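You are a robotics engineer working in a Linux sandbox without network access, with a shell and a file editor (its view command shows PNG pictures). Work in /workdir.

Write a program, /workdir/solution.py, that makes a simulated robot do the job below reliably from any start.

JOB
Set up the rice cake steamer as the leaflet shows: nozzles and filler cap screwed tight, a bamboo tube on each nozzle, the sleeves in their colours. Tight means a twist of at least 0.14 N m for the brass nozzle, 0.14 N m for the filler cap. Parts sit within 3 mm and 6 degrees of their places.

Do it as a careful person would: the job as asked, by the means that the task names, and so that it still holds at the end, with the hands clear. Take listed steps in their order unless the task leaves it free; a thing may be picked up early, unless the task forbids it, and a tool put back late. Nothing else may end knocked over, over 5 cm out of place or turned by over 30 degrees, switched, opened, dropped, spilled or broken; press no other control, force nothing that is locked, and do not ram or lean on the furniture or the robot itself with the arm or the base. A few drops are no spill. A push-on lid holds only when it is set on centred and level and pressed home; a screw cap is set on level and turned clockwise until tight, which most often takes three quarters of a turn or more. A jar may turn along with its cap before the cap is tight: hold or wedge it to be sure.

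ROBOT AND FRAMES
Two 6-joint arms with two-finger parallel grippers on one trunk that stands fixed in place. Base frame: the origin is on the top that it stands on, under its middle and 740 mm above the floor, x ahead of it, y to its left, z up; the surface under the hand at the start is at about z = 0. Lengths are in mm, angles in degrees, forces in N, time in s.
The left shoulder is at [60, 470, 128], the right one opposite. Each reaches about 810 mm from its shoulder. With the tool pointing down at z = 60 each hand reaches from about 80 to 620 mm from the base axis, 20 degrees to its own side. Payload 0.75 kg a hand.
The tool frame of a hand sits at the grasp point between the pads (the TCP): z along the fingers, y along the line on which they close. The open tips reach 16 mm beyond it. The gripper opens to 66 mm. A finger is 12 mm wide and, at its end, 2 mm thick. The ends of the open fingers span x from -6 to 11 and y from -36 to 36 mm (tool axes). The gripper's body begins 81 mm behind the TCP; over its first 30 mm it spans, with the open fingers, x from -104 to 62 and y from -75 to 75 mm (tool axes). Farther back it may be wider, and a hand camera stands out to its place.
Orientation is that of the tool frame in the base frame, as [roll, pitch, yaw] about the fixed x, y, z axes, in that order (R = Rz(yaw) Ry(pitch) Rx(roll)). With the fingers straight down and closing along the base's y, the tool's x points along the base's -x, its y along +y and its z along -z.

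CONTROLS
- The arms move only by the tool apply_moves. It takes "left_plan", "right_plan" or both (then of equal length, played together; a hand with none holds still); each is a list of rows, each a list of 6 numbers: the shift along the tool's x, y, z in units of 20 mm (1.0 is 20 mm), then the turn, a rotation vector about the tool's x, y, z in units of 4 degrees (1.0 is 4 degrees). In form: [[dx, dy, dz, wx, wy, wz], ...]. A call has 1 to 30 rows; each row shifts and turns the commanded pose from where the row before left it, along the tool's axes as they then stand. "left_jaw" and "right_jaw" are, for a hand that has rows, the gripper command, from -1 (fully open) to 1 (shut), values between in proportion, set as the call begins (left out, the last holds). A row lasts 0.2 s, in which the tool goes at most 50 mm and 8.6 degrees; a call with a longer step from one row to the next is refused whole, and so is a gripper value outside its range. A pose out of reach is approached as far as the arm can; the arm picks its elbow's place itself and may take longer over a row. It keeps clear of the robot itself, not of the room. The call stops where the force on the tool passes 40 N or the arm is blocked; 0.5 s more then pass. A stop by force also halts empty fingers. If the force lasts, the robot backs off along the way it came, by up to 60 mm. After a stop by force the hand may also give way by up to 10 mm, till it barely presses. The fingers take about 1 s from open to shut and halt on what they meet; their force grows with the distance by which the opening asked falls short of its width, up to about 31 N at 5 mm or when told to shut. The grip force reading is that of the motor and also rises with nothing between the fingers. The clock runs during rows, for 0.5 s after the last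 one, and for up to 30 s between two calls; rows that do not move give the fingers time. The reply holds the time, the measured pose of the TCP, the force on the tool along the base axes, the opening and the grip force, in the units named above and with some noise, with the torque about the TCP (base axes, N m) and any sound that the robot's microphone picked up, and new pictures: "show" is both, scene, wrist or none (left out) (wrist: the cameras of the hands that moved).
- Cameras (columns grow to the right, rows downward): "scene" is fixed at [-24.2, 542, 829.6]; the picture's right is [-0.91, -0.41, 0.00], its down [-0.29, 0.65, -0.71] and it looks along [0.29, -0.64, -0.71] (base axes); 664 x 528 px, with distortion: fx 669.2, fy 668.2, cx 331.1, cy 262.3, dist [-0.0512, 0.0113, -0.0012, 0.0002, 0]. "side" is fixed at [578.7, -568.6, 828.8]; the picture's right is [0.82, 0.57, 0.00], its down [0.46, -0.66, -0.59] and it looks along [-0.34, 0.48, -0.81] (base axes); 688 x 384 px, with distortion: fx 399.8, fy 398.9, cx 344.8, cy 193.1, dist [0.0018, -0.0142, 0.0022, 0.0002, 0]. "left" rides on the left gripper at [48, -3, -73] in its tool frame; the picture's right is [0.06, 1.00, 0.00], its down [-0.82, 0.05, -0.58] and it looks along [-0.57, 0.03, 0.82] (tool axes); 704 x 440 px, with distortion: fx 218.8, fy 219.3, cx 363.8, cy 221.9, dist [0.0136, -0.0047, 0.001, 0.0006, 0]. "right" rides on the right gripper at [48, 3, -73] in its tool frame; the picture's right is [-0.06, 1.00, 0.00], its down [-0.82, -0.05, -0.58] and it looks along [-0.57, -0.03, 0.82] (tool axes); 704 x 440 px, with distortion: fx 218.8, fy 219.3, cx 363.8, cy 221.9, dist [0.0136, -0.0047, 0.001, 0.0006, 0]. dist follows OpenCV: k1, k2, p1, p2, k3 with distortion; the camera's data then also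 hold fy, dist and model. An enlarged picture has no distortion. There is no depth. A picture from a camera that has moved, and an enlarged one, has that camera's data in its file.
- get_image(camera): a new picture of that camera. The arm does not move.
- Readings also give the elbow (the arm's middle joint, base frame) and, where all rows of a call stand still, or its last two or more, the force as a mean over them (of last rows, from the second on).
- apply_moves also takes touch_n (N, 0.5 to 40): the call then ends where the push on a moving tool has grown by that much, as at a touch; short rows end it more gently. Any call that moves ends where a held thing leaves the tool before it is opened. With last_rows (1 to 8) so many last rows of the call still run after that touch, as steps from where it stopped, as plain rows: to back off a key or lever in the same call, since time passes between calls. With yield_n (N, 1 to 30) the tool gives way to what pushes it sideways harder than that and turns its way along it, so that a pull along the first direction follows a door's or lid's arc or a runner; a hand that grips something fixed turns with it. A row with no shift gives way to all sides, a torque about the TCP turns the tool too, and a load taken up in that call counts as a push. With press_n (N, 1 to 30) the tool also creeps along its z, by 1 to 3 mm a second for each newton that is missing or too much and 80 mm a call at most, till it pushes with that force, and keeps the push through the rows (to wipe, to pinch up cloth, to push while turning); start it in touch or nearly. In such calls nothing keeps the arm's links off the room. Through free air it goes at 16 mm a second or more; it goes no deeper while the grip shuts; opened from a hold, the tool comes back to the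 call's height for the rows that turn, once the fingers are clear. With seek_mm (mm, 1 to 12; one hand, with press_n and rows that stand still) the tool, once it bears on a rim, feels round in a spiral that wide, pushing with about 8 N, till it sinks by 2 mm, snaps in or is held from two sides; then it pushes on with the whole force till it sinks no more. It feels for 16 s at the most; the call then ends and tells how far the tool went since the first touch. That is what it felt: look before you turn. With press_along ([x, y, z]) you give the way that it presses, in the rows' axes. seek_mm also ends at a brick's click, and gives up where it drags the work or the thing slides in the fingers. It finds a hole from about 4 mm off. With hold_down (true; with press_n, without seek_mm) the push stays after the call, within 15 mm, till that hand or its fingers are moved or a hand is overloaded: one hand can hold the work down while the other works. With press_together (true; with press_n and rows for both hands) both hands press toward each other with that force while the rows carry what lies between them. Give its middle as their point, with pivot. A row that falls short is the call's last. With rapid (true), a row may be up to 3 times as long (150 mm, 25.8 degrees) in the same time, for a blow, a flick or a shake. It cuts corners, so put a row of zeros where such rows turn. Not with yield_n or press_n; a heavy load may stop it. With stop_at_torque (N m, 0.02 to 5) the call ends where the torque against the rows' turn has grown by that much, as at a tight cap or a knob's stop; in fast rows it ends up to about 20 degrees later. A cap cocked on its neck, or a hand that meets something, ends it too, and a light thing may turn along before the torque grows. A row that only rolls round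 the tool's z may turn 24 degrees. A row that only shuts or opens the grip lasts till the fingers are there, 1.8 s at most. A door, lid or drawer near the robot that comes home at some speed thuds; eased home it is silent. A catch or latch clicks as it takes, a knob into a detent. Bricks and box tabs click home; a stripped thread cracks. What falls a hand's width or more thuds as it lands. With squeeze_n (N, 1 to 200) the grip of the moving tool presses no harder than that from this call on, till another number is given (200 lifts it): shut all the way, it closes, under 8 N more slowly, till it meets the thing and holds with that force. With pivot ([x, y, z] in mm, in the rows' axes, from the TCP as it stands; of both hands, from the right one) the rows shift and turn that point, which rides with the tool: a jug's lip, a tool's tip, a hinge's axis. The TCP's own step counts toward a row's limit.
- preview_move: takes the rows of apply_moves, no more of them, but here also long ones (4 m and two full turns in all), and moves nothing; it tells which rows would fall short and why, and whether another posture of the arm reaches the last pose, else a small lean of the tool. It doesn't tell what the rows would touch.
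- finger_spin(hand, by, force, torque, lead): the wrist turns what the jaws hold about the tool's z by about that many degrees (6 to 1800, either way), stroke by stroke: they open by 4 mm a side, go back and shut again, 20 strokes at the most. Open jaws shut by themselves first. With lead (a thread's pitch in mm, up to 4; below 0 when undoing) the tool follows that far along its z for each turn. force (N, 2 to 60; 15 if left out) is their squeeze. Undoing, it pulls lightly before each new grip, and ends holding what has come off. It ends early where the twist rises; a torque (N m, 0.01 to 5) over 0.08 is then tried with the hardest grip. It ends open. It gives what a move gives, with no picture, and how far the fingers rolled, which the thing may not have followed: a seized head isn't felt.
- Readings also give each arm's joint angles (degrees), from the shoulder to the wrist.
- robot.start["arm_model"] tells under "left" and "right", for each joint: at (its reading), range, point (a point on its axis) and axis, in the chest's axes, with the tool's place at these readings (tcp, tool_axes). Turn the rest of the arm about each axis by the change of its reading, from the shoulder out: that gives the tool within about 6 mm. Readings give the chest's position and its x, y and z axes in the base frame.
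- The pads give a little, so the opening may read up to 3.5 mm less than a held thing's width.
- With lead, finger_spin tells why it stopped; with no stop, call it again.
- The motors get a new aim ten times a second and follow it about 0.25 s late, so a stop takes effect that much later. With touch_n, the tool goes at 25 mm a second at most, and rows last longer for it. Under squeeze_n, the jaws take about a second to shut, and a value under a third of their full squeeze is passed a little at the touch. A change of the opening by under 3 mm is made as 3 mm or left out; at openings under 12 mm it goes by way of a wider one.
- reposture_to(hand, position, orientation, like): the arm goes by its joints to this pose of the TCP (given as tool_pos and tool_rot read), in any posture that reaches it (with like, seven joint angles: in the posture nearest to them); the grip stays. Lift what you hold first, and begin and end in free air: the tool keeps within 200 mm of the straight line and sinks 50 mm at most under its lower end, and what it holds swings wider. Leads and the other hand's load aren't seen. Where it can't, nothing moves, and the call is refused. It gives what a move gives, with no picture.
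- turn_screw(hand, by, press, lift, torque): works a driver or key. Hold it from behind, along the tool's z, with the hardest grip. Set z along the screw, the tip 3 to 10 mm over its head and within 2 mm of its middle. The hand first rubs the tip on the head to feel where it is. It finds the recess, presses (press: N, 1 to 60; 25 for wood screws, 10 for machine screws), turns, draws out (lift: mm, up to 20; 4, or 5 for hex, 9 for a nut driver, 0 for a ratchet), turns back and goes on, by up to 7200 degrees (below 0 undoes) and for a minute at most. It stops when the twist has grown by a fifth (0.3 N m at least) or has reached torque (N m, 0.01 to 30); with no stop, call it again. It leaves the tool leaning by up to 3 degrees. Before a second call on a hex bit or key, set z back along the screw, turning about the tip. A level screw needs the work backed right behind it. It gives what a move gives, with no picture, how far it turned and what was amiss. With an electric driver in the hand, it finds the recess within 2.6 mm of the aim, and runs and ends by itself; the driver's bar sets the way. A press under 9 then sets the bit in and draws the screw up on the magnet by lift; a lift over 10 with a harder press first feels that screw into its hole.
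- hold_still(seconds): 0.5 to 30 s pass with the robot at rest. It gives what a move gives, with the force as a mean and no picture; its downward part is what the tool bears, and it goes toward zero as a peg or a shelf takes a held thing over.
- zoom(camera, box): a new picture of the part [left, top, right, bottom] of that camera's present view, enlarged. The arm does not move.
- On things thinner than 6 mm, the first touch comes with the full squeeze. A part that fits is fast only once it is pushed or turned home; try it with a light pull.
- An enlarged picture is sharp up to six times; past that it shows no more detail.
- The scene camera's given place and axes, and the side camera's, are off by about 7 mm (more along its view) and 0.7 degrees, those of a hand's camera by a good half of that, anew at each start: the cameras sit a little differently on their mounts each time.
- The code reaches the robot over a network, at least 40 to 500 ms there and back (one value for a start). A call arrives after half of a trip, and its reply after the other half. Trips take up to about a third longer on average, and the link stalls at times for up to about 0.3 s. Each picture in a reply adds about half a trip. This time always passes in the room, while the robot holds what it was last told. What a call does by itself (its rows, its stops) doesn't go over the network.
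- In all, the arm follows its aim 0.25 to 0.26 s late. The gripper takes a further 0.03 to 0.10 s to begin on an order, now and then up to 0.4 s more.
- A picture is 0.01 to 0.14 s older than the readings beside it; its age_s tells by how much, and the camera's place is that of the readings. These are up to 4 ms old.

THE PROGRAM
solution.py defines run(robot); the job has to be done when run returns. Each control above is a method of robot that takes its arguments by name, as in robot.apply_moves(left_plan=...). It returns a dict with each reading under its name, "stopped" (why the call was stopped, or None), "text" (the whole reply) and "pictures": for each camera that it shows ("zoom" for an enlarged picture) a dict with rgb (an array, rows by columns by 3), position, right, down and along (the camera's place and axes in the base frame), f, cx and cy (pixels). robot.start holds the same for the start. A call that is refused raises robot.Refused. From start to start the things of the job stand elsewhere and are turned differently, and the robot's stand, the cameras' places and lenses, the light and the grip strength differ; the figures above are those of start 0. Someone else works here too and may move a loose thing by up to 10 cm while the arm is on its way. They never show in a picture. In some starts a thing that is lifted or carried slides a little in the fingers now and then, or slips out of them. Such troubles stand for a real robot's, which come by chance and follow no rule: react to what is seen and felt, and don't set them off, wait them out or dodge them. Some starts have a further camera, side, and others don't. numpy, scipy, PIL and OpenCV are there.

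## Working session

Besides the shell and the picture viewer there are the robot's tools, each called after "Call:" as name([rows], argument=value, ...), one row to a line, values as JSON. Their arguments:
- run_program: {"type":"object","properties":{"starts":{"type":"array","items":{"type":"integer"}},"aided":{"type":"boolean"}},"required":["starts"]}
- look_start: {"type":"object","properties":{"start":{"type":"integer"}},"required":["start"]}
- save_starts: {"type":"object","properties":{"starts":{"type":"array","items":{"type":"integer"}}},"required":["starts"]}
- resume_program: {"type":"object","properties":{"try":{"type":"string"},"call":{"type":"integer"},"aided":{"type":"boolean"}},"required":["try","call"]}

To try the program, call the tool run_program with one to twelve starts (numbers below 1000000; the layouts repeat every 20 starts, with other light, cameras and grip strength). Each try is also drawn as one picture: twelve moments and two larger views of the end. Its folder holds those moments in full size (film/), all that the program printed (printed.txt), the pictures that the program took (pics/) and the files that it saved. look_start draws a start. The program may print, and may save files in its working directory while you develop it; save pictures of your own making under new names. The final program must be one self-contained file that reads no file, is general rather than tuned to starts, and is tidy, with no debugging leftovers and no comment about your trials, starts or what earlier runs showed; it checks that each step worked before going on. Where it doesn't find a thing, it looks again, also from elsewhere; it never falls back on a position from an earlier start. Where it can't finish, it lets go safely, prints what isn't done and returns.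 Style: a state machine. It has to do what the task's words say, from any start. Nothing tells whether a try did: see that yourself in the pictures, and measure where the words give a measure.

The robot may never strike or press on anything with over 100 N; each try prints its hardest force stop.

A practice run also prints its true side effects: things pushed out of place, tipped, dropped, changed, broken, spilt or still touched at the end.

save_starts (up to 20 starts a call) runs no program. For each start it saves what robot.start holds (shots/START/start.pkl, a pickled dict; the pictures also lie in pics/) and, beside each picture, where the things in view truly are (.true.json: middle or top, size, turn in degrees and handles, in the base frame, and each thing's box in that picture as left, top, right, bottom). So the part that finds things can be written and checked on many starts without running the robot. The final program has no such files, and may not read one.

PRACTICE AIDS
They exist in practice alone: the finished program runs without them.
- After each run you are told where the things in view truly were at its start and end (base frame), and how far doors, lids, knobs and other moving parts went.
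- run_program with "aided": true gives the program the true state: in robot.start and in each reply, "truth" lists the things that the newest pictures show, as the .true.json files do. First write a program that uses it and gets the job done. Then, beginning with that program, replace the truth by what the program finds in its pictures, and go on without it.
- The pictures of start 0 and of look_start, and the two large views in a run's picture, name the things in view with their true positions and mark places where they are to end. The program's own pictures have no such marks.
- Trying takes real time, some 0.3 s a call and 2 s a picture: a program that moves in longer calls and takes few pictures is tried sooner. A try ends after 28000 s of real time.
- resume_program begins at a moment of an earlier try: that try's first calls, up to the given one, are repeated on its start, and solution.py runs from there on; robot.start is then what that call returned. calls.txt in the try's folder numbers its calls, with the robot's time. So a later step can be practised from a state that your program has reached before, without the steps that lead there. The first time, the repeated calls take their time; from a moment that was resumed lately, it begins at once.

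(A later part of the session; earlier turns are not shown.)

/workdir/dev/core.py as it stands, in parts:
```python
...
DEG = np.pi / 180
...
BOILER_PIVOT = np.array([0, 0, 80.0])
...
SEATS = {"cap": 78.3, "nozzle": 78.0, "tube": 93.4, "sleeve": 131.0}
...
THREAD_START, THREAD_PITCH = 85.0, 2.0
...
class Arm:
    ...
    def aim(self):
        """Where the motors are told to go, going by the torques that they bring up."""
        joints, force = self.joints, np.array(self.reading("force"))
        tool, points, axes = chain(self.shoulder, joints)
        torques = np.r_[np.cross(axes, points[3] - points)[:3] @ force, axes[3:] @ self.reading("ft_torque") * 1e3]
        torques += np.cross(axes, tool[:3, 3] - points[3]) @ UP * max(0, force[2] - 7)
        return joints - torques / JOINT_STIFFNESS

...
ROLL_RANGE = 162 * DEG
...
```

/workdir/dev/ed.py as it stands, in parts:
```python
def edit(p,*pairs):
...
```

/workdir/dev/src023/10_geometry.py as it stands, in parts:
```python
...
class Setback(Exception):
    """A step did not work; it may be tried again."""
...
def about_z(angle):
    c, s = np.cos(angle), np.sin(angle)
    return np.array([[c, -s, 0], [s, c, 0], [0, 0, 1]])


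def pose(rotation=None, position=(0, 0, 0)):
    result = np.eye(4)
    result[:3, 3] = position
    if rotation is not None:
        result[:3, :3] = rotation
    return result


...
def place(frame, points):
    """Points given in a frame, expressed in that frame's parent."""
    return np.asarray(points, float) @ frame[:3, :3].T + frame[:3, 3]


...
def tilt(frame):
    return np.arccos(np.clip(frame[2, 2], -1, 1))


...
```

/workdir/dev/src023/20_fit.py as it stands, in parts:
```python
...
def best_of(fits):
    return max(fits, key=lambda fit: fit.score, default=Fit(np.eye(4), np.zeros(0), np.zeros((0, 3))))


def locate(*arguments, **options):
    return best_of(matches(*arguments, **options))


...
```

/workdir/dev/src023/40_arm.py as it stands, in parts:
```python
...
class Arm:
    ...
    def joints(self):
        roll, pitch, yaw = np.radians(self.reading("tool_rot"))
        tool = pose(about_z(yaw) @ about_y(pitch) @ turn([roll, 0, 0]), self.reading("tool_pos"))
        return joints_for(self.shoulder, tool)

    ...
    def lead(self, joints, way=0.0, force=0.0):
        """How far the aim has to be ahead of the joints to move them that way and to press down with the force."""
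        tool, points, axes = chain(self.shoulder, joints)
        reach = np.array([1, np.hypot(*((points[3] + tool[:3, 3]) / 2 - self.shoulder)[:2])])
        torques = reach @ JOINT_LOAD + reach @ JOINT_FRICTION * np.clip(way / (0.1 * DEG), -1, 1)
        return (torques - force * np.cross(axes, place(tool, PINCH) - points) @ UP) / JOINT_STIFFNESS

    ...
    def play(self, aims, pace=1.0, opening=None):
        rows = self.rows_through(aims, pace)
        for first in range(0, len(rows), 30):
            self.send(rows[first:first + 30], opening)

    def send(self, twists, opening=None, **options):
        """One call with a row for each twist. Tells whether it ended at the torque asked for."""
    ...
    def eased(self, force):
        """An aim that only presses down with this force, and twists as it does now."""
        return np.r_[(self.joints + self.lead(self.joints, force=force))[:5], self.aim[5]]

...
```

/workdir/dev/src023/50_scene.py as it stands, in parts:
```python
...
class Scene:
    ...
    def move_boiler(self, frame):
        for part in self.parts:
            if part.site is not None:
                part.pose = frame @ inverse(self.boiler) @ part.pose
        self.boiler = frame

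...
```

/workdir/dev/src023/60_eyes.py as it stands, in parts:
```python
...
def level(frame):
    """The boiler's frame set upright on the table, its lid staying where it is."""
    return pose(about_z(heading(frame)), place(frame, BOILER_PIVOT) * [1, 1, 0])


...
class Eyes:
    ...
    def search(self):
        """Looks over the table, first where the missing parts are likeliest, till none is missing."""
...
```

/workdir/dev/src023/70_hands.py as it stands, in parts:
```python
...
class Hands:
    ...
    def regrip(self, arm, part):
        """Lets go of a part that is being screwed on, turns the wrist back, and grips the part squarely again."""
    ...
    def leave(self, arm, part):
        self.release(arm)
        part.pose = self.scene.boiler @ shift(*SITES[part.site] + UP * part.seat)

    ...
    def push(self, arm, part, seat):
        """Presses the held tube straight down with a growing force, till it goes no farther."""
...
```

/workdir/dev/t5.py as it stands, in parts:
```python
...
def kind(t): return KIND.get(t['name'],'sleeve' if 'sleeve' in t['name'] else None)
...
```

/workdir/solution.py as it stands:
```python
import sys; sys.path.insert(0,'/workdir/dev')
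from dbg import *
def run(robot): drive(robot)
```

```bash
cd /workdir && cat dev/dbg.py dev/ed.py build.py dev/sv.py; ls dev runs | tail -150
```

```text
"""Logging wrapper around core for practice runs."""
from dv import *
import traceback
class Log:
    def __init__(s,robot,n=0): s.r=robot; s.n=n; s.start=robot.start; s.Refused=robot.Refused; s.truth=robot.start.get('truth'); s.t=robot.start['t']; s.last=robot.start
    def __getattr__(s,name):
        def f(**k):
            s.n+=1; r=getattr(s.r,name)(**k); s.last=r; s.t=r.get('t',s.t)
            if r.get('pictures'): s.truth=r.get('truth')
            return r
        return f
G=type('G',(),dict(log=None,views=[],ctx=[],verbose=True,deep=0))
def say(*a):
    with open("log.txt","a") as f: f.write(" "*len(G.ctx)+" ".join(str(x) for x in a)+"\n")
def wrap(cls,name,after=None,announce=False):
    old=getattr(cls,name)
    def new(*a,**k):
        if announce: say('>',name,'#%d t%.0f'%(G.log.n,G.log.t),*[getattr(x,'name',None) or x.kind+(':'+x.colour if x.colour else '') for x in a if isinstance(x,(Arm,Part))]); G.ctx.append(name)
        try: r=old(*a,**k)
        except Setback as e:
            if not hasattr(e,'said'): e.said=1; say('SETBACK',str(e)[:200],'#%d t%.0f'%(G.log.n,G.log.t))
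            raise
        finally:
            if announce: G.ctx.pop()
        if after: after(r,*a,**k)
        return r
    setattr(cls,name,new)
def state(arm):
    T=arm.tool; return '%s %s F%s tw%.2f o%.1f'%(arm.name[0],place(T,PINCH).round(1),np.array(arm.reading('force')).round(0),arm.twist(),arm.opening)
def extra():
    r=G.log.last; e={k:v for k,v in r.items() if k not in('t','stopped','text','pictures','truth') and not k.startswith(('left','right','chest','stop'))}
    return (r.get('stopped') or '')[:110]+(str(e) if e else '')
def on_glide(r,arm,goal,pace=0,force=0):
    if G.verbose: say('glide',state(arm),'miss',arm.miss(goal,arm.held.grip[:3,3] if arm.held and not force else PINCH).round(1),'rot',(turn_of(arm.tool@inverse(goal))/DEG).round(1),'f%.0f'%force if force else '')
def on_send(r,arm,*a,**k):
    if extra(): say('!!',extra())
def pack(o): o.maps={}; o.jpg=cv2.imencode('.jpg',np.clip(o.image,0,255).astype(np.uint8),[1,96])[1]; o.image=None; o.masked=np.packbits(o.masked,axis=1)
def on_view(v,arm,*a,**k):
    v.tag='/'.join(G.ctx); v.n=G.log.n; v.fits=[]; v.truth=G.log.truth; v.hand=arm.name; v.opening=arm.opening
    for o in G.views:
        if getattr(o,'jpg',None) is None and sys.getrefcount(o)<=3: pack(o)
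    G.views.append(v)
def on_fit(f,view,body,guess,*a,**k):
    if G.deep: return
    if hasattr(view,'fits'): view.fits.append(f)
    if isinstance(guess,list): guess=min(guess,key=lambda g:abs(g-f.pose).sum())
    pv=UP*body[0][0].high if hasattr(body[0][0],'high') else FINGERTIPS; e=twist_of(f.pose@inverse(guess),place(guess,pv)); mid=place(f.pose,pv/2); t=''
    if getattr(view,'truth',None):
        b=min(view.truth,key=lambda t:np.linalg.norm(np.array(t['centre'])-mid)); t='| %s %s tilt %s'%(b['name'][:12],(np.array(b['centre'])-mid).round(0),b.get('tilt'))
    if G.verbose: say('fit #%s %.2f n%d'%(getattr(view,'n','?'),f.score,len(f.marks)),'rot',(e[:3]/DEG).round(1),'d',e[3:].round(1),'at',f.pose[:3,3].round(1),'tilt %.1f'%(tilt(f.pose)/DEG),t)
def deep(name,after):
    old=getattr(core,name)
    def new(*a,**k):
        G.deep+=1
        try: f=old(*a,**k)
        finally: G.deep-=1
        after(f,*a); return f
    setattr(core,name,new)
def install():
    if getattr(core,'wrapped',0): return
    core.wrapped=1
    wrap(Arm,'glide',on_glide); wrap(Arm,'send',on_send); wrap(Arm,'picture',on_view)
    wrap(Arm,'roll',lambda r,arm,a,*_,**k:G.verbose and say('roll %.1f'%(a/DEG),'q6 %.1f'%(arm.joints[5]/DEG),state(arm)))
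    wrap(Arm,'set_jaws',lambda r,arm,o:G.verbose and say('jaws',o,state(arm)))
    wrap(Scene,'travel',lambda r,s,arm,q,*a,**k:G.verbose and say('travel',state(arm),(q/DEG).round()))
    wrap(Scene,'misfit',lambda r,s,p:say('MISFIT',p,p.site,'%.2f'%r,(lambda L,m:'off %s tilt %.1f'%((place(L,m)-m).round(1),tilt(L)/DEG))(inverse(s.seat(p.site,p.kind))@p.pose,UP*p.shape.high/2)))
    deep('locate',on_fit); deep('matches',lambda fs,*a:[on_fit(f,*a) for f in fs if f.score>.45]); wrap(core,'refine',on_fit)
    for cls in [getattr(core,n) for n in ('Hands','Eyes','Job') if hasattr(core,n)]:
        for n,f in list(vars(cls).items()):
            if callable(f) and not isinstance(f,staticmethod) and n not in QUIET: wrap(cls,n,announce=True)
QUIET=('__init__','stance','screens','vantages','missing','overviews','go_and_see','run','moves','is_missing','steps_left','release','leave','leave_home','judge','check_grip','measure')
def keep(obj,link,name):
    r=link.robot; link.robot=None; rd=link.readings; link.readings=None
    pickle.dump((obj,link,G.log.n),open(name+'.pkl','wb')); link.robot=r; link.readings=rd; say('KEPT',name,'call',G.log.n)
def resume(robot,path):
    obj,link,n=pickle.load(open(path,'rb')); G.log=link.robot=Log(robot,n); link.readings=robot.start; return obj,link
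def keep_none(): pass
def done():
    for v in G.views:
        if getattr(v,'jpg',None) is None: pack(v)
    pickle.dump(G.views,open('views.pkl','wb'))
def views(run):
    V=pickle.load(open(f'/workdir/runs/{run}/views.pkl','rb'))
    class D(dict):
        def __getitem__(s,n):
            v=dict.__getitem__(s,n)
            if v.image is None: v.image=cv2.imdecode(v.jpg,1); v.masked=np.unpackbits(v.masked,axis=1)[:,:v.image.shape[1]].copy()
            v.image=v.image.astype(np.float32); return v
    return D({v.n:v for v in V})

def drive(robot,path=None,state=None,stop=None):
    """Runs the job with checkpoints before some states."""
    install()
    if path: job,link=resume(robot,path)
    else: G.log=Log(robot); job=Job(G.log)
    if not hasattr(core,'kept'):
        core.kept=1
        for name in ('choose','set_on','fasten','recover','review'):
            def hook(name,old=getattr(Job,name)):
                def new(self):
                    if stop and stop(self,name): return None
                    keep(self,self.link,'k%03d_%s'%(G.log.n,name))
                    if name=='set_on': m=self.move; say('MOVE',m.part,m.site,m.arm.name,'cost %.1f %.1f'%(m.pick.cost,m.place.cost),'lean %.0f'%(180-tilt(m.pick.grip)/DEG))
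                    return old(self)
                setattr(Job,name,new)
            hook(name)
    try: job.run(getattr(job,state or path.split('/')[-1][5:-4]) if path else None)
    except Exception: print(traceback.format_exc()[-700:])
    finally: done()
    print('cpu %.0f'%time.process_time())
def edit(p,*pairs):
    import glob; p=glob.glob('/workdir/src/'+p+'*')[0]; s=open(p).read()
    for a,b in pairs:
        if isinstance(a,tuple):
            i=s.index(a[0]); j=s.index(a[1],i+1) if a[1] else len(s); s=s[:i]+b+s[j:]
        else:
            assert s.count(a)==1,(p,a,s.count(a)); s=s.replace(a,b)
    open(p,'w').write(s)
import glob,sys
open('/workdir/dev/core.py','w').write('\n\n'.join(open(f).read() for f in sorted(glob.glob('/workdir/src/*.py'))))
if 'final' in sys.argv: open('/workdir/solution.py','w').write(open('/workdir/dev/core.py').read())
from dbg import *
# sv.py run:n,n run:n ... -> v/a.png
ims=[];L=[];C={}
for a in sys.argv[1:]:
    run,ns=a.split(':'); V=C.setdefault(run,views(run))
    for n in (map(int,ns.split(',')) if ns[0]!='+' else [k for k in V if k>=int(ns)][:12]):
        v=V[n]; ims.append(draw(v,v.fits[-1:],1,1.2)); L.append('%s %s %.2f'%(run[-7:],n,v.fits[-1].score if v.fits else 0))
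show(ims,3 if len(ims)>4 else 2,.66 if len(ims)>4 else 1,L)
dev:
__pycache__
armdata.pkl
base.py
bfits.pkl
core.py
dbg.py
dims.py
driver.py
dv.py
ed.py
fingers.pkl
fit.py
fita.py
fitb.py
fr.py
fr2.py
kin.py
lag.py
lag2.py
lag3.py
layouts.py
leaf0.py
leaf1.py
plot.py
rows.pkl
shapes.py
src023
sv.py
t1.py
t2.py
t3.py
t4.py
t5.py
t6.py
tune.py
vis.py
xp.py
xp2.py
xp_glide.py

runs:
002_start0
003_start0
004_start10
005_start17
005_start3
005_start6
005_start9
006_start3
007_start3
008_start3
009_start3
010_start3
011_start3
012_start3
013_start3
014_start3
015_start17
015_start3
015_start9
016_start3
017_start0
017_start2
017_start3
017_start7
018_start104
018_start108
018_start113
018_start116
018_start121
018_start131
018_start138
018_start147
019_start204
019_start207
019_start216
019_start221
020_start204
020_start221
021_start204
021_start221
022_start204
023_start204
023_start207
023_start216
023_start221
023_start233
023_start239
```

```bash
cd /workdir && grep -n -E "SETBACK|MISFIT|MOVE|> (screw|find_parts|search|give_up)" runs/023_start233/log.txt | head -60; awk '/> screw/{c++} c==1' runs/023_start233/log.txt | grep -E "roll|!!|jaws|> " | head -70
```

```text
106:> find_parts #34 t60
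107: > search #34 t60
245:MOVE the cap 3 left cost 0.7 1.4 lean 0
265: > screw #75 t119 left cap
321:  SETBACK the left arm stopped in row 16 (left hand): the held thing left the tool; the commanded pose is now the measured one #123 t196
353: > screw #136 t222 left cap
389:  SETBACK the left arm stopped in row 9 (left hand): the held thing left the tool; the commanded pose is now the measured one #168 t265
411:  SETBACK the cap is not on the boiler #174 t271
420:> find_parts #174 t271
421: > search #174 t271
628:  SETBACK not to be seen: the cap #219 t344
637:> find_parts #219 t344
638: > search #219 t344
849:  SETBACK not to be seen: the cap #265 t410
858:> find_parts #265 t410
859: > search #265 t410
1086:  SETBACK not to be seen: the cap #313 t482
1095:> find_parts #313 t482
1096: > search #313 t482
1309:  SETBACK not to be seen: the cap #357 t547
1318:> find_parts #357 t547
1319: > search #357 t547
1540:  SETBACK not to be seen: the cap #402 t613
1549:> find_parts #402 t613
1550: > search #402 t613
1764:  SETBACK not to be seen: the cap #447 t685
1765:> give_up #447 t685
 > screw #75 t119 left cap
  roll 312.3 q6 161.5 l [337.4  88.4  94.4] F[-1.  1.  2.] tw0.07 o36.1
  > regrip #76 t125 left cap
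   jaws 52.0 l [338.1  88.1  94.2] F[ 5. -8.  0.] tw-0.02 o52.1
   roll -323.8 q6 -161.7 l [337.4  87.3  94.7] F[ 4. -6.  1.] tw-0.04 o52.1
   > follow #79 t130 left cap
   > grasp #82 t133 left cap
    jaws 0 l [337.8  88.1  95.9] F[  7. -10.   0.] tw0.06 o36.3
  roll 323.6 q6 161.8 l [338.   88.4  94.2] F[ 5. -7.  4.] tw0.02 o36.1
  > regrip #84 t139 left cap
   jaws 52.0 l [338.3  88.4  94.4] F[-1.  2. -2.] tw0.01 o52.1
   roll -324.2 q6 -161.8 l [338.   87.8  95.9] F[ 0. -1. -1.] tw-0.03 o52.1
   > follow #87 t145 left cap
   > grasp #90 t148 left cap
    jaws 0 l [337.6  88.   93.2] F[-0.  1.  0.] tw-0.04 o36.9
  !! stopped in row 18 (left hand): the torque grew by the amount asked; the commanded pose is now the measured one
  roll 324.6 q6 111.8 l [337.8  88.7  91.5] F[-1.  1. -0.] tw0.00 o36.7
  > tighten #92 t156 left
   roll 2.5 q6 113.3 l [337.8  88.7  91.5] F[ 1. -1.  0.] tw0.07 o36.7
   roll 2.5 q6 116.3 l [337.8  88.7  91.4] F[0. 0. 1.] tw0.01 o36.7
   roll 2.5 q6 118.4 l [337.8  88.7  91.4] F[ 1. -1.  0.] tw0.09 o36.7
   roll 2.5 q6 121.0 l [337.8  88.7  91.4] F[ 1. -2.  0.] tw0.08 o36.7
   roll 2.5 q6 123.6 l [337.8  88.6  91.4] F[ 1. -2.  0.] tw0.10 o36.7
   roll 2.5 q6 126.2 l [337.8  88.7  91.4] F[ 1. -2.  0.] tw0.06 o36.7
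   roll 2.5 q6 128.5 l [337.8  88.6  91.4] F[ 1. -1.  0.] tw0.07 o36.7
   roll 2.5 q6 131.2 l [337.9  88.6  91.4] F[-2.  3.  0.] tw0.04 o36.7
   roll 2.5 q6 133.3 l [337.9  88.5  91.4] F[-2.  4.  1.] tw0.06 o36.7
   roll 2.5 q6 135.7 l [337.9  88.5  91.4] F[-1.  2.  1.] tw0.08 o36.7
   roll 2.5 q6 138.5 l [337.9  88.6  91.4] F[-3.  6. -0.] tw0.03 o36.7
   roll 2.5 q6 141.0 l [337.8  88.5  91.3] F[-2.  4.  1.] tw0.06 o36.7
   roll 2.5 q6 143.3 l [337.8  88.5  91.3] F[-1.  3.  0.] tw0.09 o36.7
   roll 2.5 q6 145.7 l [337.8  88.5  91.3] F[ 3. -4.  2.] tw0.01 o36.7
   roll 2.5 q6 148.1 l [337.8  88.4  91.3] F[-1.  2. -1.] tw0.06 o36.7
   roll 2.5 q6 151.1 l [337.8  88.5  91.3] F[ 2. -2. -0.] tw0.08 o36.7
   roll 2.5 q6 153.4 l [337.8  88.4  91.3] F[ 2. -2. -0.] tw0.02 o36.7
   roll 2.5 q6 155.9 l [337.8  88.4  91.3] F[ 3. -4.  2.] tw0.04 o36.7
   roll 2.5 q6 158.6 l [337.8  88.4  91.2] F[ 2. -2.  0.] tw0.02 o36.7
   roll 2.5 q6 161.1 l [337.8  88.3  91.2] F[ 1. -2.  0.] tw0.06 o36.7
   roll 2.5 q6 163.4 l [337.8  88.3  91.2] F[ 0. -2.  0.] tw0.05 o36.7
   roll 2.5 q6 166.0 l [337.7  88.2  91.2] F[-1.  4. -0.] tw-0.00 o36.7
   roll 2.5 q6 168.6 l [337.7  88.2  91.2] F[-2.  4.  1.] tw0.04 o36.7
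  > regrip #115 t181 left cap
   jaws 52.0 l [336.8  87.5  91.7] F[-2.  3. -4.] tw-0.00 o51.7
   roll -330.7 q6 -161.4 l [336.   86.4  92.2] F[ 4. -4.  1.] tw0.02 o51.7
   > follow #118 t187 left cap
   > grasp #121 t190 left cap
    jaws 0 l [337.6  88.3  92.4] F[ 0. -0.  1.] tw-0.01 o36.7
> recover #123 t196
 > get_clear #123 t196 left
  jaws 52.0 l [360.  105.7  92.6] F[ 6. -7.  1.] tw0.00 o52.2
  > withdraw #125 t198 left
 > get_clear #127 t201 right
  > withdraw #127 t201 right
> choose #127 t201
> take_hold #127 t201
 > inspect #127 t201 left cap
  > sight_boiler #128 t204 left
 > approach #129 t204 left cap
  > follow #131 t211 left cap
  > grasp #134 t214 left cap
   jaws 0 l [342.6  87.4  88.7] F[-0.  0.  6.] tw-0.00 o36.5
 roll -311.9 q6 -161.5 l [342.9  88.5  90.1] F[-1.  1.  0.] tw-0.03 o36.5
> fasten #136 t222
```

```bash
cd /workdir && sed -n '120,128p' runs/023_start233/calls.txt | cut -c1-600; sed -n '316,420p' runs/023_start233/log.txt | cut -c1-220
```

```text
120 188.5 s apply_moves
121 189.6 s apply_moves
122 190.8 s apply_moves
123 195.8 s apply_moves
124 197.2 s apply_moves
125 198.2 s apply_moves
126 199.6 s apply_moves
127 200.9 s apply_moves
128 203.8 s apply_moves
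    fit #119 0.81 n196 rot [-0.1  0.   0. ] d [-0.   0.  -1.2] at [337.1  87.7  78.5] tilt 0.0 | filler cap [-6.  0. -0.] tilt 0
   glide l [338.2  88.   92.3] F[ 4. -6.  2.] tw0.02 o51.7 miss [1.1 0.3 0.6] rot [-0.  -0.1  0.5] 
   glide l [337.7  88.1  92.4] F[-1.  1. -1.] tw0.00 o51.7 miss [0.6 0.4 0.6] rot [-0.1  0.2  0.2] 
   > grasp #121 t190 left cap
    jaws 0 l [337.6  88.3  92.4] F[ 0. -0.  1.] tw-0.01 o36.7
  SETBACK the left arm stopped in row 16 (left hand): the held thing left the tool; the commanded pose is now the measured one #123 t196
KEPT k123_recover call 123
> recover #123 t196
 > get_clear #123 t196 left
  jaws 52.0 l [360.  105.7  92.6] F[ 6. -7.  1.] tw0.00 o52.2
  > withdraw #125 t198 left
   glide l [360.5 105.2  99.6] F[ 1. -1. -6.] tw-0.04 o52.2 miss [ 0.4 -0.4 -1. ] rot [ 0.2  0.3 -0.1] 
   glide l [359.4 106.8 116.1] F[ 1. -1. -6.] tw-0.02 o52.2 miss [-0.6  1.1 -0.5] rot [-0.  -0.1  0.3] 
 > get_clear #127 t201 right
  > withdraw #127 t201 right
KEPT k127_choose call 127
> choose #127 t201
> take_hold #127 t201
 > inspect #127 t201 left cap
  travel l [337.  174.8 201.8] F[ 7. -5.  3.] tw-0.08 o65.9 [-36.  -8. 109. -26.  58.  56.]
  > sight_boiler #128 t204 left
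   fit #129 0.57 n213 rot [-0.  -0.2 -0.2] d [ 2.3 -0.6 -0.4] at [342.7  39.   -0.4] tilt 0.2 | steamer boil [-7. -0.  7.] tilt 0
   fit #129 0.95 n215 rot [-0.  -0.2  1.1] d [ 2.4 -0.6 -0.4] at [342.7  39.   -0.4] tilt 0.2 | steamer boil [-7. -0.  7.] tilt 0
  fit #129 0.88 n87 rot [-0.1 -0.1 -0. ] d [-0.2 -0.3 -1.1] at [343.4  86.9  76.8] tilt 0.3 | filler cap [-6.  0.  1.] tilt 0
  fit #129 0.87 n87 rot [-0.1 -0.  -0. ] d [-0.2 -0.1 -4. ] at [343.3  87.   76.9] tilt 0.2 | filler cap [-6. -0.  1.] tilt 0
 > approach #129 t204 left cap
  travel l [345.8  87.8 148.3] F[-7. 11. -4.] tw-0.01 o52.1 [-55.  24.  70.   3.  87. 150.]
  glide l [342.9  86.3 109.7] F[ 1. -1.  3.] tw0.00 o52.1 miss [-0.4 -0.6 -0.6] rot [ 0.1  0.1 -0.1] 
  > follow #131 t211 left cap
   fit #132 0.77 n200 rot [ 0.   0.1 -0. ] d [-0.4 -0.3  1.1] at [343.   86.6  77.9] tilt 0.2 | filler cap [-6.  0.  0.] tilt 0
  glide l [342.6  86.3  94.2] F[-0. -0.  4.] tw0.01 o52.1 miss [-0.3 -0.4 -1.6] rot [ 0.2  0.1 -0.1] 
  glide l [342.2  87.   89. ] F[ 0. -1.  3.] tw0.03 o52.1 miss [-0.7  0.4  0.2] rot [ 0.2  0.1 -0.2] 
  > grasp #134 t214 left cap
   jaws 0 l [342.6  87.4  88.7] F[-0.  0.  6.] tw-0.00 o36.5
 roll -311.9 q6 -161.5 l [342.9  88.5  90.1] F[-1.  1.  0.] tw-0.03 o36.5
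KEPT k136_fasten call 136
> fasten #136 t222
 > screw #136 t222 left cap
  !! stopped in row 17 (left hand): the torque grew by the amount asked; the commanded pose is now the measured one
  roll 323.5 q6 95.5 l [342.   87.9  88.6] F[-2.  2. -0.] tw-0.05 o36.3
  > tighten #137 t227 left
   roll 2.5 q6 96.7 l [342.   87.8  88.7] F[-5.  6. -4.] tw0.02 o36.3
   roll 2.5 q6 99.1 l [342.2  87.8  88.6] F[0. 1. 2.] tw0.08 o36.3
   roll 2.5 q6 101.6 l [342.2  87.9  88.6] F[-1.  4. -0.] tw-0.00 o36.1
   roll 2.5 q6 104.5 l [342.2  87.9  88.6] F[-3.  5. -1.] tw0.02 o36.1
   roll 2.5 q6 107.0 l [342.1  87.9  88.6] F[ 3. -3.  3.] tw0.02 o36.1
   roll 2.5 q6 108.9 l [342.1  87.8  88.6] F[-2.  2. -0.] tw0.06 o36.1
   roll 2.5 q6 112.2 l [342.1  87.9  88.6] F[-5.  7. -5.] tw0.03 o36.1
   roll 2.5 q6 114.3 l [342.1  88.   88.5] F[ 4. -7.  6.] tw0.03 o36.1
   roll 2.5 q6 116.5 l [342.1  87.9  88.5] F[-3.  3. -1.] tw0.04 o36.1
   roll 2.5 q6 119.5 l [342.1  88.   88.5] F[ 3. -5.  4.] tw0.06 o36.1
   roll 2.5 q6 121.9 l [342.1  87.9  88.5] F[ 4. -5.  4.] tw0.06 o36.1
   roll 2.5 q6 124.7 l [342.1  87.9  88.4] F[ 2. -4.  3.] tw0.01 o36.1
   roll 2.5 q6 126.7 l [342.1  87.8  88.5] F[-3.  4. -1.] tw0.06 o36.1
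   roll 2.5 q6 129.5 l [342.1  87.9  88.4] F[ 4. -5.  3.] tw0.08 o36.1
   roll 2.5 q6 131.6 l [342.1  87.9  88.4] F[ 3. -5.  4.] tw0.09 o36.1
   roll 2.5 q6 133.7 l [342.1  87.9  88.4] F[-3.  4. -1.] tw0.10 o36.1
   roll 2.5 q6 136.5 l [342.1  87.9  88.4] F[-4.  4. -2.] tw0.13 o36.1
   roll 2.5 q6 138.5 l [342.1  87.9  88.3] F[ 3. -6.  4.] tw0.16 o36.1
   roll 2.5 q6 140.7 l [342.2  87.9  88.4] F[-1.  2. -0.] tw0.21 o36.1
   roll 1.2 q6 142.1 l [342.1  88.   88.3] F[ 5. -8.  7.] tw0.22 o36.1
   roll 1.2 q6 143.5 l [342.2  87.9  88.3] F[-4.  5. -3.] tw0.18 o36.1
   roll 2.5 q6 145.3 l [342.2  87.9  88.3] F[ 0.  1. -0.] tw0.29 o36.1
   roll 1.2 q6 146.6 l [342.2  88.   88.3] F[-1.  2. -1.] tw0.23 o36.1
   roll 1.2 q6 147.6 l [342.2  88.   88.3] F[-1.  2. -1.] tw0.30 o36.1
  > regrip #161 t254 left cap
   jaws 52.0 l [341.3  87.5  88.2] F[ 2. -3.  1.] tw-0.01 o52.1
   roll -311.6 q6 -161.8 l [340.8  86.8  88.4] F[-3.  4. -3.] tw-0.06 o52.1
   > follow #164 t259 left cap
    fit #165 0.82 n196 rot [-0. -0. -0.] d [-0.8  0.6 -0.2] at [342.3  87.6  77.7] tilt 0.2 | filler cap [-6.  0.  1.] tilt 0
   glide l [342.1  87.4  88.6] F[ 3. -3. -4.] tw0.00 o52.1 miss [-0.2 -0.2 -1.4] rot [ 0.2 -0.1 -0.1] 
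   > grasp #166 t261 left cap
    jaws 0 l [342.8  87.7  89.2] F[ 2. -2. -2.] tw-0.04 o36.9
  SETBACK the left arm stopped in row 9 (left hand): the held thing left the tool; the commanded pose is now the measured one #168 t265
KEPT k168_recover call 168
> recover #168 t265
 > get_clear #168 t265 left
  jaws 52.0 l [339.1  93.2  87.9] F[ 5. -8.  2.] tw0.01 o52.2
  > withdraw #170 t267 left
   glide l [339.2  92.4  96.3] F[ 1. -2. -6.] tw-0.02 o52.2 miss [ 0.1 -0.8  0.4] rot [-0.2  0.1  0. ] 
   glide l [338.6  92.5 110.6] F[ 2. -1. -5.] tw-0.01 o52.2 miss [-0.5 -0.7 -1.4] rot [ 0.2 -0.  -0.2] 
 > get_clear #172 t270 right
  > withdraw #172 t270 right
KEPT k172_choose call 172
> choose #172 t270
> take_hold #172 t270
 > inspect #172 t270 left cap
  travel l [303.2  83.2 178.7] F[  6. -11.   2.] tw-0.05 o65.9 [-65.   9.  88.  18.  71. -49.]
  > sight_boiler #173 t271 left
   fit #174 0.18 n170 rot [ 0. -0.  0.] d [1.  0.4 0.2] at [342.3  39.8   0.2] tilt 0.0 | steamer boil [-3.  4.  6.] tilt 0
   fit #174 0.57 n176 rot [-0.1 -0.  -0. ] d [ 5.1  5.  -0. ] at [346.4  44.3  -0. ] tilt 0.1 | steamer boil [-7. -0.  6.] tilt 0
  fit #174 0.27 n77 rot [ 0.2 -0.1  0. ] d [-0.  -0.2  0.5] at [347.4  92.4  78.7] tilt 0.2 | filler cap [11. -4. -0.] tilt 0
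  fit #174 0.36 n78 rot [ 0.9  1.9 -0. ] d [ 0.5 -0.4  2.3] at [347.2  92.5  83.5] tilt 2.1 | filler cap [10. -4. -5.] tilt 0
  fit #174 0.37 n79 rot [ 0.7 -0.5  0. ] d [-0.1 -0.4  1.1] at [347.4  92.4  85.3] tilt 0.7 | filler cap [11. -4. -7.] tilt 0
  fit #174 0.37 n79 rot [ 1.5 -0.6  0. ] d [-0.2 -0.4 -1.1] at [347.4  92.7  86.1] tilt 1.6 | filler cap [11. -4. -8.] tilt 0
  SETBACK the cap is not on the boiler #174 t271
KEPT k174_recover call 174
> recover #174 t271
 > get_clear #174 t271 left
  > withdraw #174 t271 left
 > get_clear #174 t271 right
  > withdraw #174 t271 right
KEPT k174_choose call 174
> choose #174 t271
> find_parts #174 t271
```

```bash
cd /workdir && grep -h MISFIT runs/023_*/log.txt | sed 's/^ *MISFIT the //' | awk '{k=($2=="sleeve")?"sleeve":$1; print k": "$0}' | sort | sed 's/^[a-z]*: //' | awk '{printf "%s | ", $0; if (NR%3==0) print ""}' | tr -s ' ' | cut -c1-200; echo; grep -h -A2 "> sight_boiler" runs/023_*/log.txt | grep "fit #" | grep -i boil | awk '{print $3}' | sort -n | awk '{printf "%s ", $1}'
```

```text
cap 3 0.29 off [ 0.1 -0.2 -0.8] tilt 0.6 | cap 3 0.34 off [ 0.1 0.1 -1. ] tilt 0.2 | cap 3 0.35 off [ 0.1 -0.2 -1. ] tilt 0.2 | 
cap 3 0.35 off [-0. -0.1 -1. ] tilt 0.4 | cap 3 0.37 off [ 0.2 -0.3 -1.1] tilt 0.2 | cap 3 0.38 off [ 0.1 -0. -1.1] tilt 0.1 | 
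cap 3 0.39 off [ 0.2 -0.1 -1.1] tilt 0.3 | cap 3 0.40 off [ 0.1 -0.3 -1.1] tilt 0.2 | cap 3 0.43 off [-0.2 -0.2 -1.3] tilt 1.1 | 
cap 3 0.67 off [ 0.6 -0.3 -1.9] tilt 0.2 | nozzle 0 0.08 off [ 0.1 -0.1 -0.2] tilt 0.4 | nozzle 0 0.09 off [-0.2 0.1 -0.1] tilt 0.5 | 
nozzle 0 0.14 off [-0.1 -0.1 -0.1] tilt 0.8 | nozzle 0 0.25 off [ 0.2 -0. -0.7] tilt 0.2 | nozzle 0 0.25 off [-0. 0.1 -0.7] tilt 0.1 | 
nozzle 1 0.06 off [-0.1 -0.1 0.1] tilt 0.3 | nozzle 1 0.18 off [-0.1 -0.1 -0.5] tilt 0.5 | nozzle 1 0.22 off [ 0.2 0. -0.6] tilt 0.3 | 
nozzle 1 0.24 off [ 0.2 -0.1 -0.7] tilt 0.4 | nozzle 1 0.25 off [ 0.1 0.1 -0.7] tilt 0.8 | nozzle 2 0.06 off [-0.1 0. -0.1] tilt 0.3 | 
nozzle 2 0.09 off [ 0. 0. -0.3] tilt 0.2 | nozzle 2 0.15 off [-0.3 0. -0.3] tilt 0.5 | nozzle 2 0.16 off [ 0. 0.1 -0.5] tilt 0.4 | 
nozzle 2 0.17 off [-0.1 -0. -0.5] tilt 0.8 | green sleeve 2 0.20 off [0.3 0. 0.4] tilt 1.2 | green sleeve 2 0.26 off [0.3 0. 0.3] tilt 1.5 | 
green sleeve 2 0.28 off [ 0.1 0.6 -0.6] tilt 0.3 | green sleeve 2 0.29 off [-0.5 0.7 0. ] tilt 0.6 | green sleeve 2 0.32 off [-0.1 0.1 -0.9] tilt 0.2 | 
green sleeve 2 0.35 off [-0.5 0.6 -0.7] tilt 0.6 | green sleeve 2 0.48 off [-0.7 0.5 -1.2] tilt 0.7 | green sleeve 2 0.50 off [-0.1 0.2 -1.5] tilt 0.1 | 
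green sleeve 2 0.58 off [ 0.1 1.4 -1. ] tilt 1.7 | green sleeve 2 0.64 off [ 0.1 -0.3 -1.9] tilt 0.1 | red sleeve 0 0.20 off [-0.2 0.3 -0.5] tilt 0.9 | 
red sleeve 0 0.27 off [ 0.1 0.1 -0.8] tilt 0.1 | red sleeve 0 0.28 off [-0.3 0.3 -0.7] tilt 1.0 | red sleeve 0 0.30 off [-0.5 0.4 -0.6] tilt 1.0 | 
red sleeve 0 0.36 off [ 0.4 0.7 -0.7] tilt 0.5 | red sleeve 0 0.50 off [-0.1 -0.2 -1.5] tilt 0.5 | red sleeve 0 0.56 off [ 0.1 0.7 -1.5] tilt 0.4 | 
red sleeve 0 0.57 off [ 0.4 0.3 -1.7] tilt 0.3 | red sleeve 0 0.64 off [ 0.4 0.4 -1.9] tilt 0.9 | red sleeve 0 0.65 off [ 0.2 0. -1.9] tilt 0.4 | 
red sleeve 0 0.66 off [ 0.1 0.2 -2. ] tilt 0.4 | red sleeve 0 0.78 off [-0. 0.4 -2.3] tilt 0.5 | yellow sleeve 1 0.18 off [-0.3 -0.1 0.5] tilt 1.0 | 
yellow sleeve 1 0.21 off [ 0.1 -0.5 0.4] tilt 0.4 | yellow sleeve 1 0.22 off [ 0.2 0.4 -0.5] tilt 1.1 | yellow sleeve 1 0.23 off [0.5 0.2 0.4] tilt 0.8 | 
yellow sleeve 1 0.25 off [-0.1 -0.2 0.7] tilt 1.1 | yellow sleeve 1 0.27 off [ 0.3 0.1 -0.7] tilt 0.5 | yellow sleeve 1 0.31 off [ 0.1 0.4 -0.8] tilt 1.2 | 
yellow sleeve 1 0.31 off [ 0.4 0.8 -0.3] tilt 0.8 | yellow sleeve 1 0.58 off [-1.3 0.6 1. ] tilt 1.8 | yellow sleeve 1 0.58 off [-1.3 0.7 1. ] tilt 1.9 | 
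yellow sleeve 1 0.78 off [-1.5 0.3 -1.8] tilt 1.5 | tube 0 0.08 off [ 0.3 0. -0. ] tilt 0.3 | tube 0 0.08 off [0.2 0.2 0. ] tilt 0.3 | 
tube 0 0.15 off [-0.3 -0.3 -0.2] tilt 0.3 | tube 0 0.18 off [ 0. -0. -0.5] tilt 0.2 | tube 0 0.18 off [-0.3 0.4 -0.2] tilt 0.8 | 
tube 0 0.19 off [ 0.6 -0.1 0.1] tilt 0.6 | tube 0 0.22 off [-0.2 -0.3 -0.6] tilt 0.7 | tube 0 0.23 off [ 0.4 -0.3 0.5] tilt 0.2 | 
tube 0 0.24 off [-0. 0.3 -0.7] tilt 0.4 | tube 0 0.30 off [ 0.2 -0. -0.9] tilt 0.4 | tube 0 0.30 off [-0.1 0.1 -0.9] tilt 0.2 | 
tube 0 0.34 off [0.5 0.1 0.9] tilt 0.9 | tube 0 0.35 off [ 0.7 -0.3 -0.7] tilt 0.8 | tube 0 0.39 off [ 0.4 -1.1 0.2] tilt 1.0 | 
tube 0 0.52 off [-0.8 -1.1 0.8] tilt 1.2 | tube 0 0.55 off [-0.4 0.5 1.5] tilt 0.5 | tube 0 0.57 off [-0.3 0.5 1.6] tilt 0.4 | 
tube 1 0.08 off [ 0.1 -0.1 0.2] tilt 0.1 | tube 1 0.12 off [ 0.2 0.3 -0.1] tilt 0.6 | tube 1 0.13 off [0.3 0.1 0.2] tilt 0.6 | 
tube 1 0.15 off [ 0.3 0.1 -0.3] tilt 0.4 | tube 1 0.20 off [ 0. -0.2 0.5] tilt 0.3 | tube 1 0.21 off [ 0.5 -0.1 0.4] tilt 0.1 | 
tube 1 0.21 off [-0. -0.3 0.5] tilt 0.2 | tube 1 0.24 off [-0.1 -0.4 0.6] tilt 0.3 | tube 1 0.26 off [ 0.3 -0.1 0.7] tilt 0.3 | 
tube 1 0.33 off [0.1 0.1 1. ] tilt 0.1 | tube 1 0.33 off [0.1 0.9 0.5] tilt 0.8 | tube 1 0.36 off [-0.5 -0.3 0.9] tilt 0.8 | 
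tube 1 0.37 off [-0.7 -0.8 0.2] tilt 1.1 | tube 1 0.43 off [-1.1 0.4 -0.5] tilt 1.5 | tube 1 0.57 off [-1. 0.3 1.4] tilt 2.0 | 
tube 1 0.71 off [-0.8 0.5 1.9] tilt 1.8 | tube 2 0.10 off [-0.3 0. 0. ] tilt 0.5 | tube 2 0.13 off [ 0.2 -0.3 0.2] tilt 0.6 | 
tube 2 0.14 off [-0.2 -0.1 -0.3] tilt 0.3 | tube 2 0.15 off [-0.1 -0. 0.4] tilt 0.5 | tube 2 0.20 off [ 0.4 -0.3 0.4] tilt 0.2 | 
tube 2 0.21 off [-0.4 0.5 0.1] tilt 0.8 | tube 2 0.27 off [ 0.2 0.7 -0.4] tilt 0.9 | tube 2 0.27 off [0.6 0. 0.5] tilt 0.3 | 
tube 2 0.29 off [-0.3 -0.1 -0.8] tilt 0.3 | tube 2 0.31 off [-0.3 0.3 0.8] tilt 0.3 | tube 2 0.32 off [ 0.4 -0.2 0.8] tilt 0.2 | 
tube 2 0.37 off [ 0.6 -0.5 0.8] tilt 1.1 | tube 2 0.37 off [-0.8 0.7 -0.2] tilt 0.9 | tube 2 0.38 off [0.1 0.3 1.1] tilt 0.3 | 
tube 2 0.62 off [-0.4 0.9 1.6] tilt 1.1 | tube 2 0.66 off [-0.5 0.9 1.7] tilt 1.1 | 

0.14 0.16 0.18 0.18 0.19 0.24 0.24 0.25 0.26 0.26 0.28 0.28 0.29 0.32 0.33 0.33 0.37 0.37 0.42 0.43 0.45 0.46 0.57 0.57 0.58 0.61 0.63 0.65 0.65 0.65 0.67 0.67 0.67 0.67 0.67 0.71 0.72 0.72 0.72 0.73 0.73 0.73 0.73 0.73 0.73 0.74 0.74 0.74 0.75 0.75 0.75 0.75 0.76 0.76 0.76 0.76 0.76 0.76 0.76 0.76 0.78 0.78 0.78 0.79 0.79 0.79 0.79 0.79 0.79 0.79 0.79 0.79 0.79 0.80 0.80 0.80 0.80 0.80 0.80 0.80 0.81 0.81 0.82 0.82 0.82 0.82 0.82 0.83 0.83 0.83 0.83 0.83 0.83 0.83 0.84 0.84 0.84 0.84 0.84 0.84 0.84 0.85 0.85 0.85 0.85 0.85 0.85 0.85 0.85 0.85 0.85 0.86 0.86 0.86 0.86 0.86 0.87 0.87 0.87 0.87 0.87 0.87 0.87 0.87 0.87 0.87 0.87 0.88 0.88 0.88 0.88 0.88 0.88 0.88 0.88 0.89 0.89 0.89 0.89 0.89 0.89 0.89 0.89 0.90 0.90 0.90 0.90 0.90 0.90 0.90 0.90 0.91 0.91 0.91 0.91 0.91 0.91 0.91 0.91 0.91 0.91 0.91 0.91 0.91 0.92 0.92 0.92 0.92 0.92 0.92 0.92 0.92 0.92 0.92 0.92 0.92 0.92 0.93 0.93 0.93 0.93 0.93 0.93 0.93 0.93 0.94 0.94 0.94 0.94 0.95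 0.95 0.95 0.95 0.96 0.96 0.97 
```

```bash
cd /workdir && python3 - <<'E'
import re,glob
for f in sorted(glob.glob('runs/02[123]_*/log.txt')):
    L=open(f).read().split('\n'); kind=''
    for i,l in enumerate(L):
        m=re.search(r'> screw .* (\w+)$',l)
        if m: kind=m.group(1)
        if '> tighten' in l:
            tw=[]; j=i+1
            while j<len(L) and L[j].strip().startswith('roll'):
                tw.append(int(round(100*float(re.search(r'tw(-?[\d.]+)',L[j]).group(1))))); j+=1
            if tw and max(tw)>15: print(f[5:17],kind[:3],re.search(r'tw(-?[\d.]+)',L[i-1]).group(1),tw[-16:],len(tw))
E
```

```text
023_start204 cap 0.01 [-1, 6, 6, 10, 3, 5, 2, 11, 2, 5, 5, 12, 9, 6, 16, 13] 24
023_start204 cap 0.68 [70, 77] 2
023_start204 noz 0.39 [33, 30] 2
023_start204 noz 0.16 [30, 39, 39] 3
023_start204 noz 0.48 [44, 31] 2
023_start207 cap -0.28 [7, 39, 60, 75] 4
023_start207 noz 0.28 [23, 26, 14, 15, 16] 5
023_start207 noz -0.02 [9, 8, 3, 5, 2, 12, 17, 20, 16, 21, 18, 25, 22, 24, 20, 23] 24
023_start207 noz -0.10 [12, 15, 20, 22, 22, 25, 22, 29, 24, 28, 29, 34] 12
023_start207 noz 0.54 [55, 50] 2
023_start207 noz 0.25 [28, 25] 2
023_start216 cap 0.33 [39, 46] 2
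023_start216 noz 0.27 [34, 36] 2
023_start216 noz 0.17 [23, 24, 26, 26, 28] 5
023_start216 noz 0.64 [62, 66] 2
023_start221 cap -0.07 [1, 7, 5, 10, 9, 7, 3, 7, 10, 8, 7, 12, 13, 17, 16, 20] 24
023_start221 cap -0.13 [13, 9, 16, 21, 20, 23, 24, 25, 24, 26, 26, 29] 12
023_start221 noz 0.32 [42, 48] 2
023_start221 noz 0.49 [55, 54] 2
023_start221 noz 0.40 [39, 43] 2
023_start233 cap -0.05 [4, 6, 6, 1, 6, 8, 9, 10, 13, 16, 21, 22, 18, 29, 23, 30] 24
023_start239 cap -0.06 [7, 6, 2, 7, 10, 14, 15, 17, 20, 17, 28, 26, 25, 28, 31, 31] 18
023_start239 noz 0.00 [41, 52, 61] 3
023_start239 noz 0.54 [56, 51] 2
023_start239 noz 0.31 [27, 26] 2
```

```bash
cd /workdir/dev && python3 - <<'E'
from ed import edit
edit('40',
 (('    def eased(self, force):','    def twist(self):'),'''    def ease(self, force, opening=None):
        """Only presses down with this force, and twists as before."""
        self.play([np.r_[(self.joints + self.lead(self.joints, force=force))[:5], self.aim[5]]], opening=opening)

    def roll(self, angle, step, **options):
        """Turns about the tool's axis, following the thread if it holds something."""
        count = int(abs(angle) / step) + 1
        sink = THREAD_PITCH * angle / (2 * np.pi) if self.held else 0.0
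        return self.send([np.array([0, 0, angle, 0, 0, sink]) / count] * count + [np.zeros(6)], **options)

'''),
 ('        self.play([self.eased(0.0)], opening=opening)\n','        self.ease(0.0, opening)\n'))
edit('70',
 (('        for _ in range(8):\n            start = arm.joints[5]','    def push('),'''        twist = 0.0
        for _ in range(12):
            if arm.joints[5] > ROLL_RANGE - 25 * DEG:
                self.regrip(arm, part)
            arm.ease(5.0)
            start = arm.joints[5]
            if twist > SNUG or arm.roll(ROLL_RANGE - start, 12 * DEG, stop_at_torque=0.13) or arm.twist() > SNUG:
                twist = self.tighten(arm)
            part.seat = max(SEATS[part.kind], part.seat - THREAD_PITCH * (arm.joints[5] - start) / (2 * np.pi))
            if twist > SURELY_TIGHT:
                return self.leave(arm, part)
        raise Setback(f"{part} does not get tight")

    @staticmethod
    def tighten(arm):
        """Turns on in small steps till the part is tight, runs free, or the wrist is at its end. Returns the twist."""
        twists, twist = [0.0, 0.0], 0.0
        while twist <= SURELY_TIGHT and arm.joints[5] < ROLL_RANGE + 6 * DEG:
            if len(twists) > (40 if twist > SNUG else 8):
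                break
            arm.roll((1.5 if twists[-1] > 0.2 else 3.0) * DEG, 4 * DEG)
            twists.append(arm.twist())
            twist = np.median(twists[-3:])
        return twist

'''),
 ('TIGHT = 0.14            # N m\n','SNUG = 0.115            # N m as the wrist reads it, its own friction included\nSURELY_TIGHT = 0.14 + 0.13\n'))
edit('30',('SEATS = {"cap": 78.3, "nozzle": 78.0, "tube": 93.4, "sleeve": 131.0}','SEATS = {"cap": 77.7, "nozzle": 77.8, "tube": 93.4, "sleeve": 130.6}'))
edit('50',('''        return max(np.linalg.norm(place(local, middle) - middle) / 3, tilt(local) / (6 * DEG))''',
'''        off = np.maximum(place(local, middle) - middle, [-np.inf, -np.inf, 0])
        return max(np.linalg.norm(off) / 3, tilt(local) / (6 * DEG))'''))
edit('60',
 (('        if fit.score < 0.8:\n            spun = [level(scene.boiler)','        scene.move_boiler(fit.pose)'),'''        for enough, yaws in ((0.8, range(-6, 7, 3)), (0.7, range(-36, 37, 4))):
            if fit.score < enough:
                spun = [level(scene.boiler) @ pose(about_z(yaw * DEG)) for yaw in yaws]
                fit = best_of([fit, locate(*arguments, spun, give, 20, screens, BOILER_PIVOT, count=5)])
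        if fit.score < 0.58:
            scene.boiler_astray = True
            raise Setback("the boiler is not where it was")
'''))
E
cd .. && python3 build.py && cat solution.py
```

```text
import sys; sys.path.insert(0,'/workdir/dev')
from dbg import *
def run(robot): drive(robot)
```

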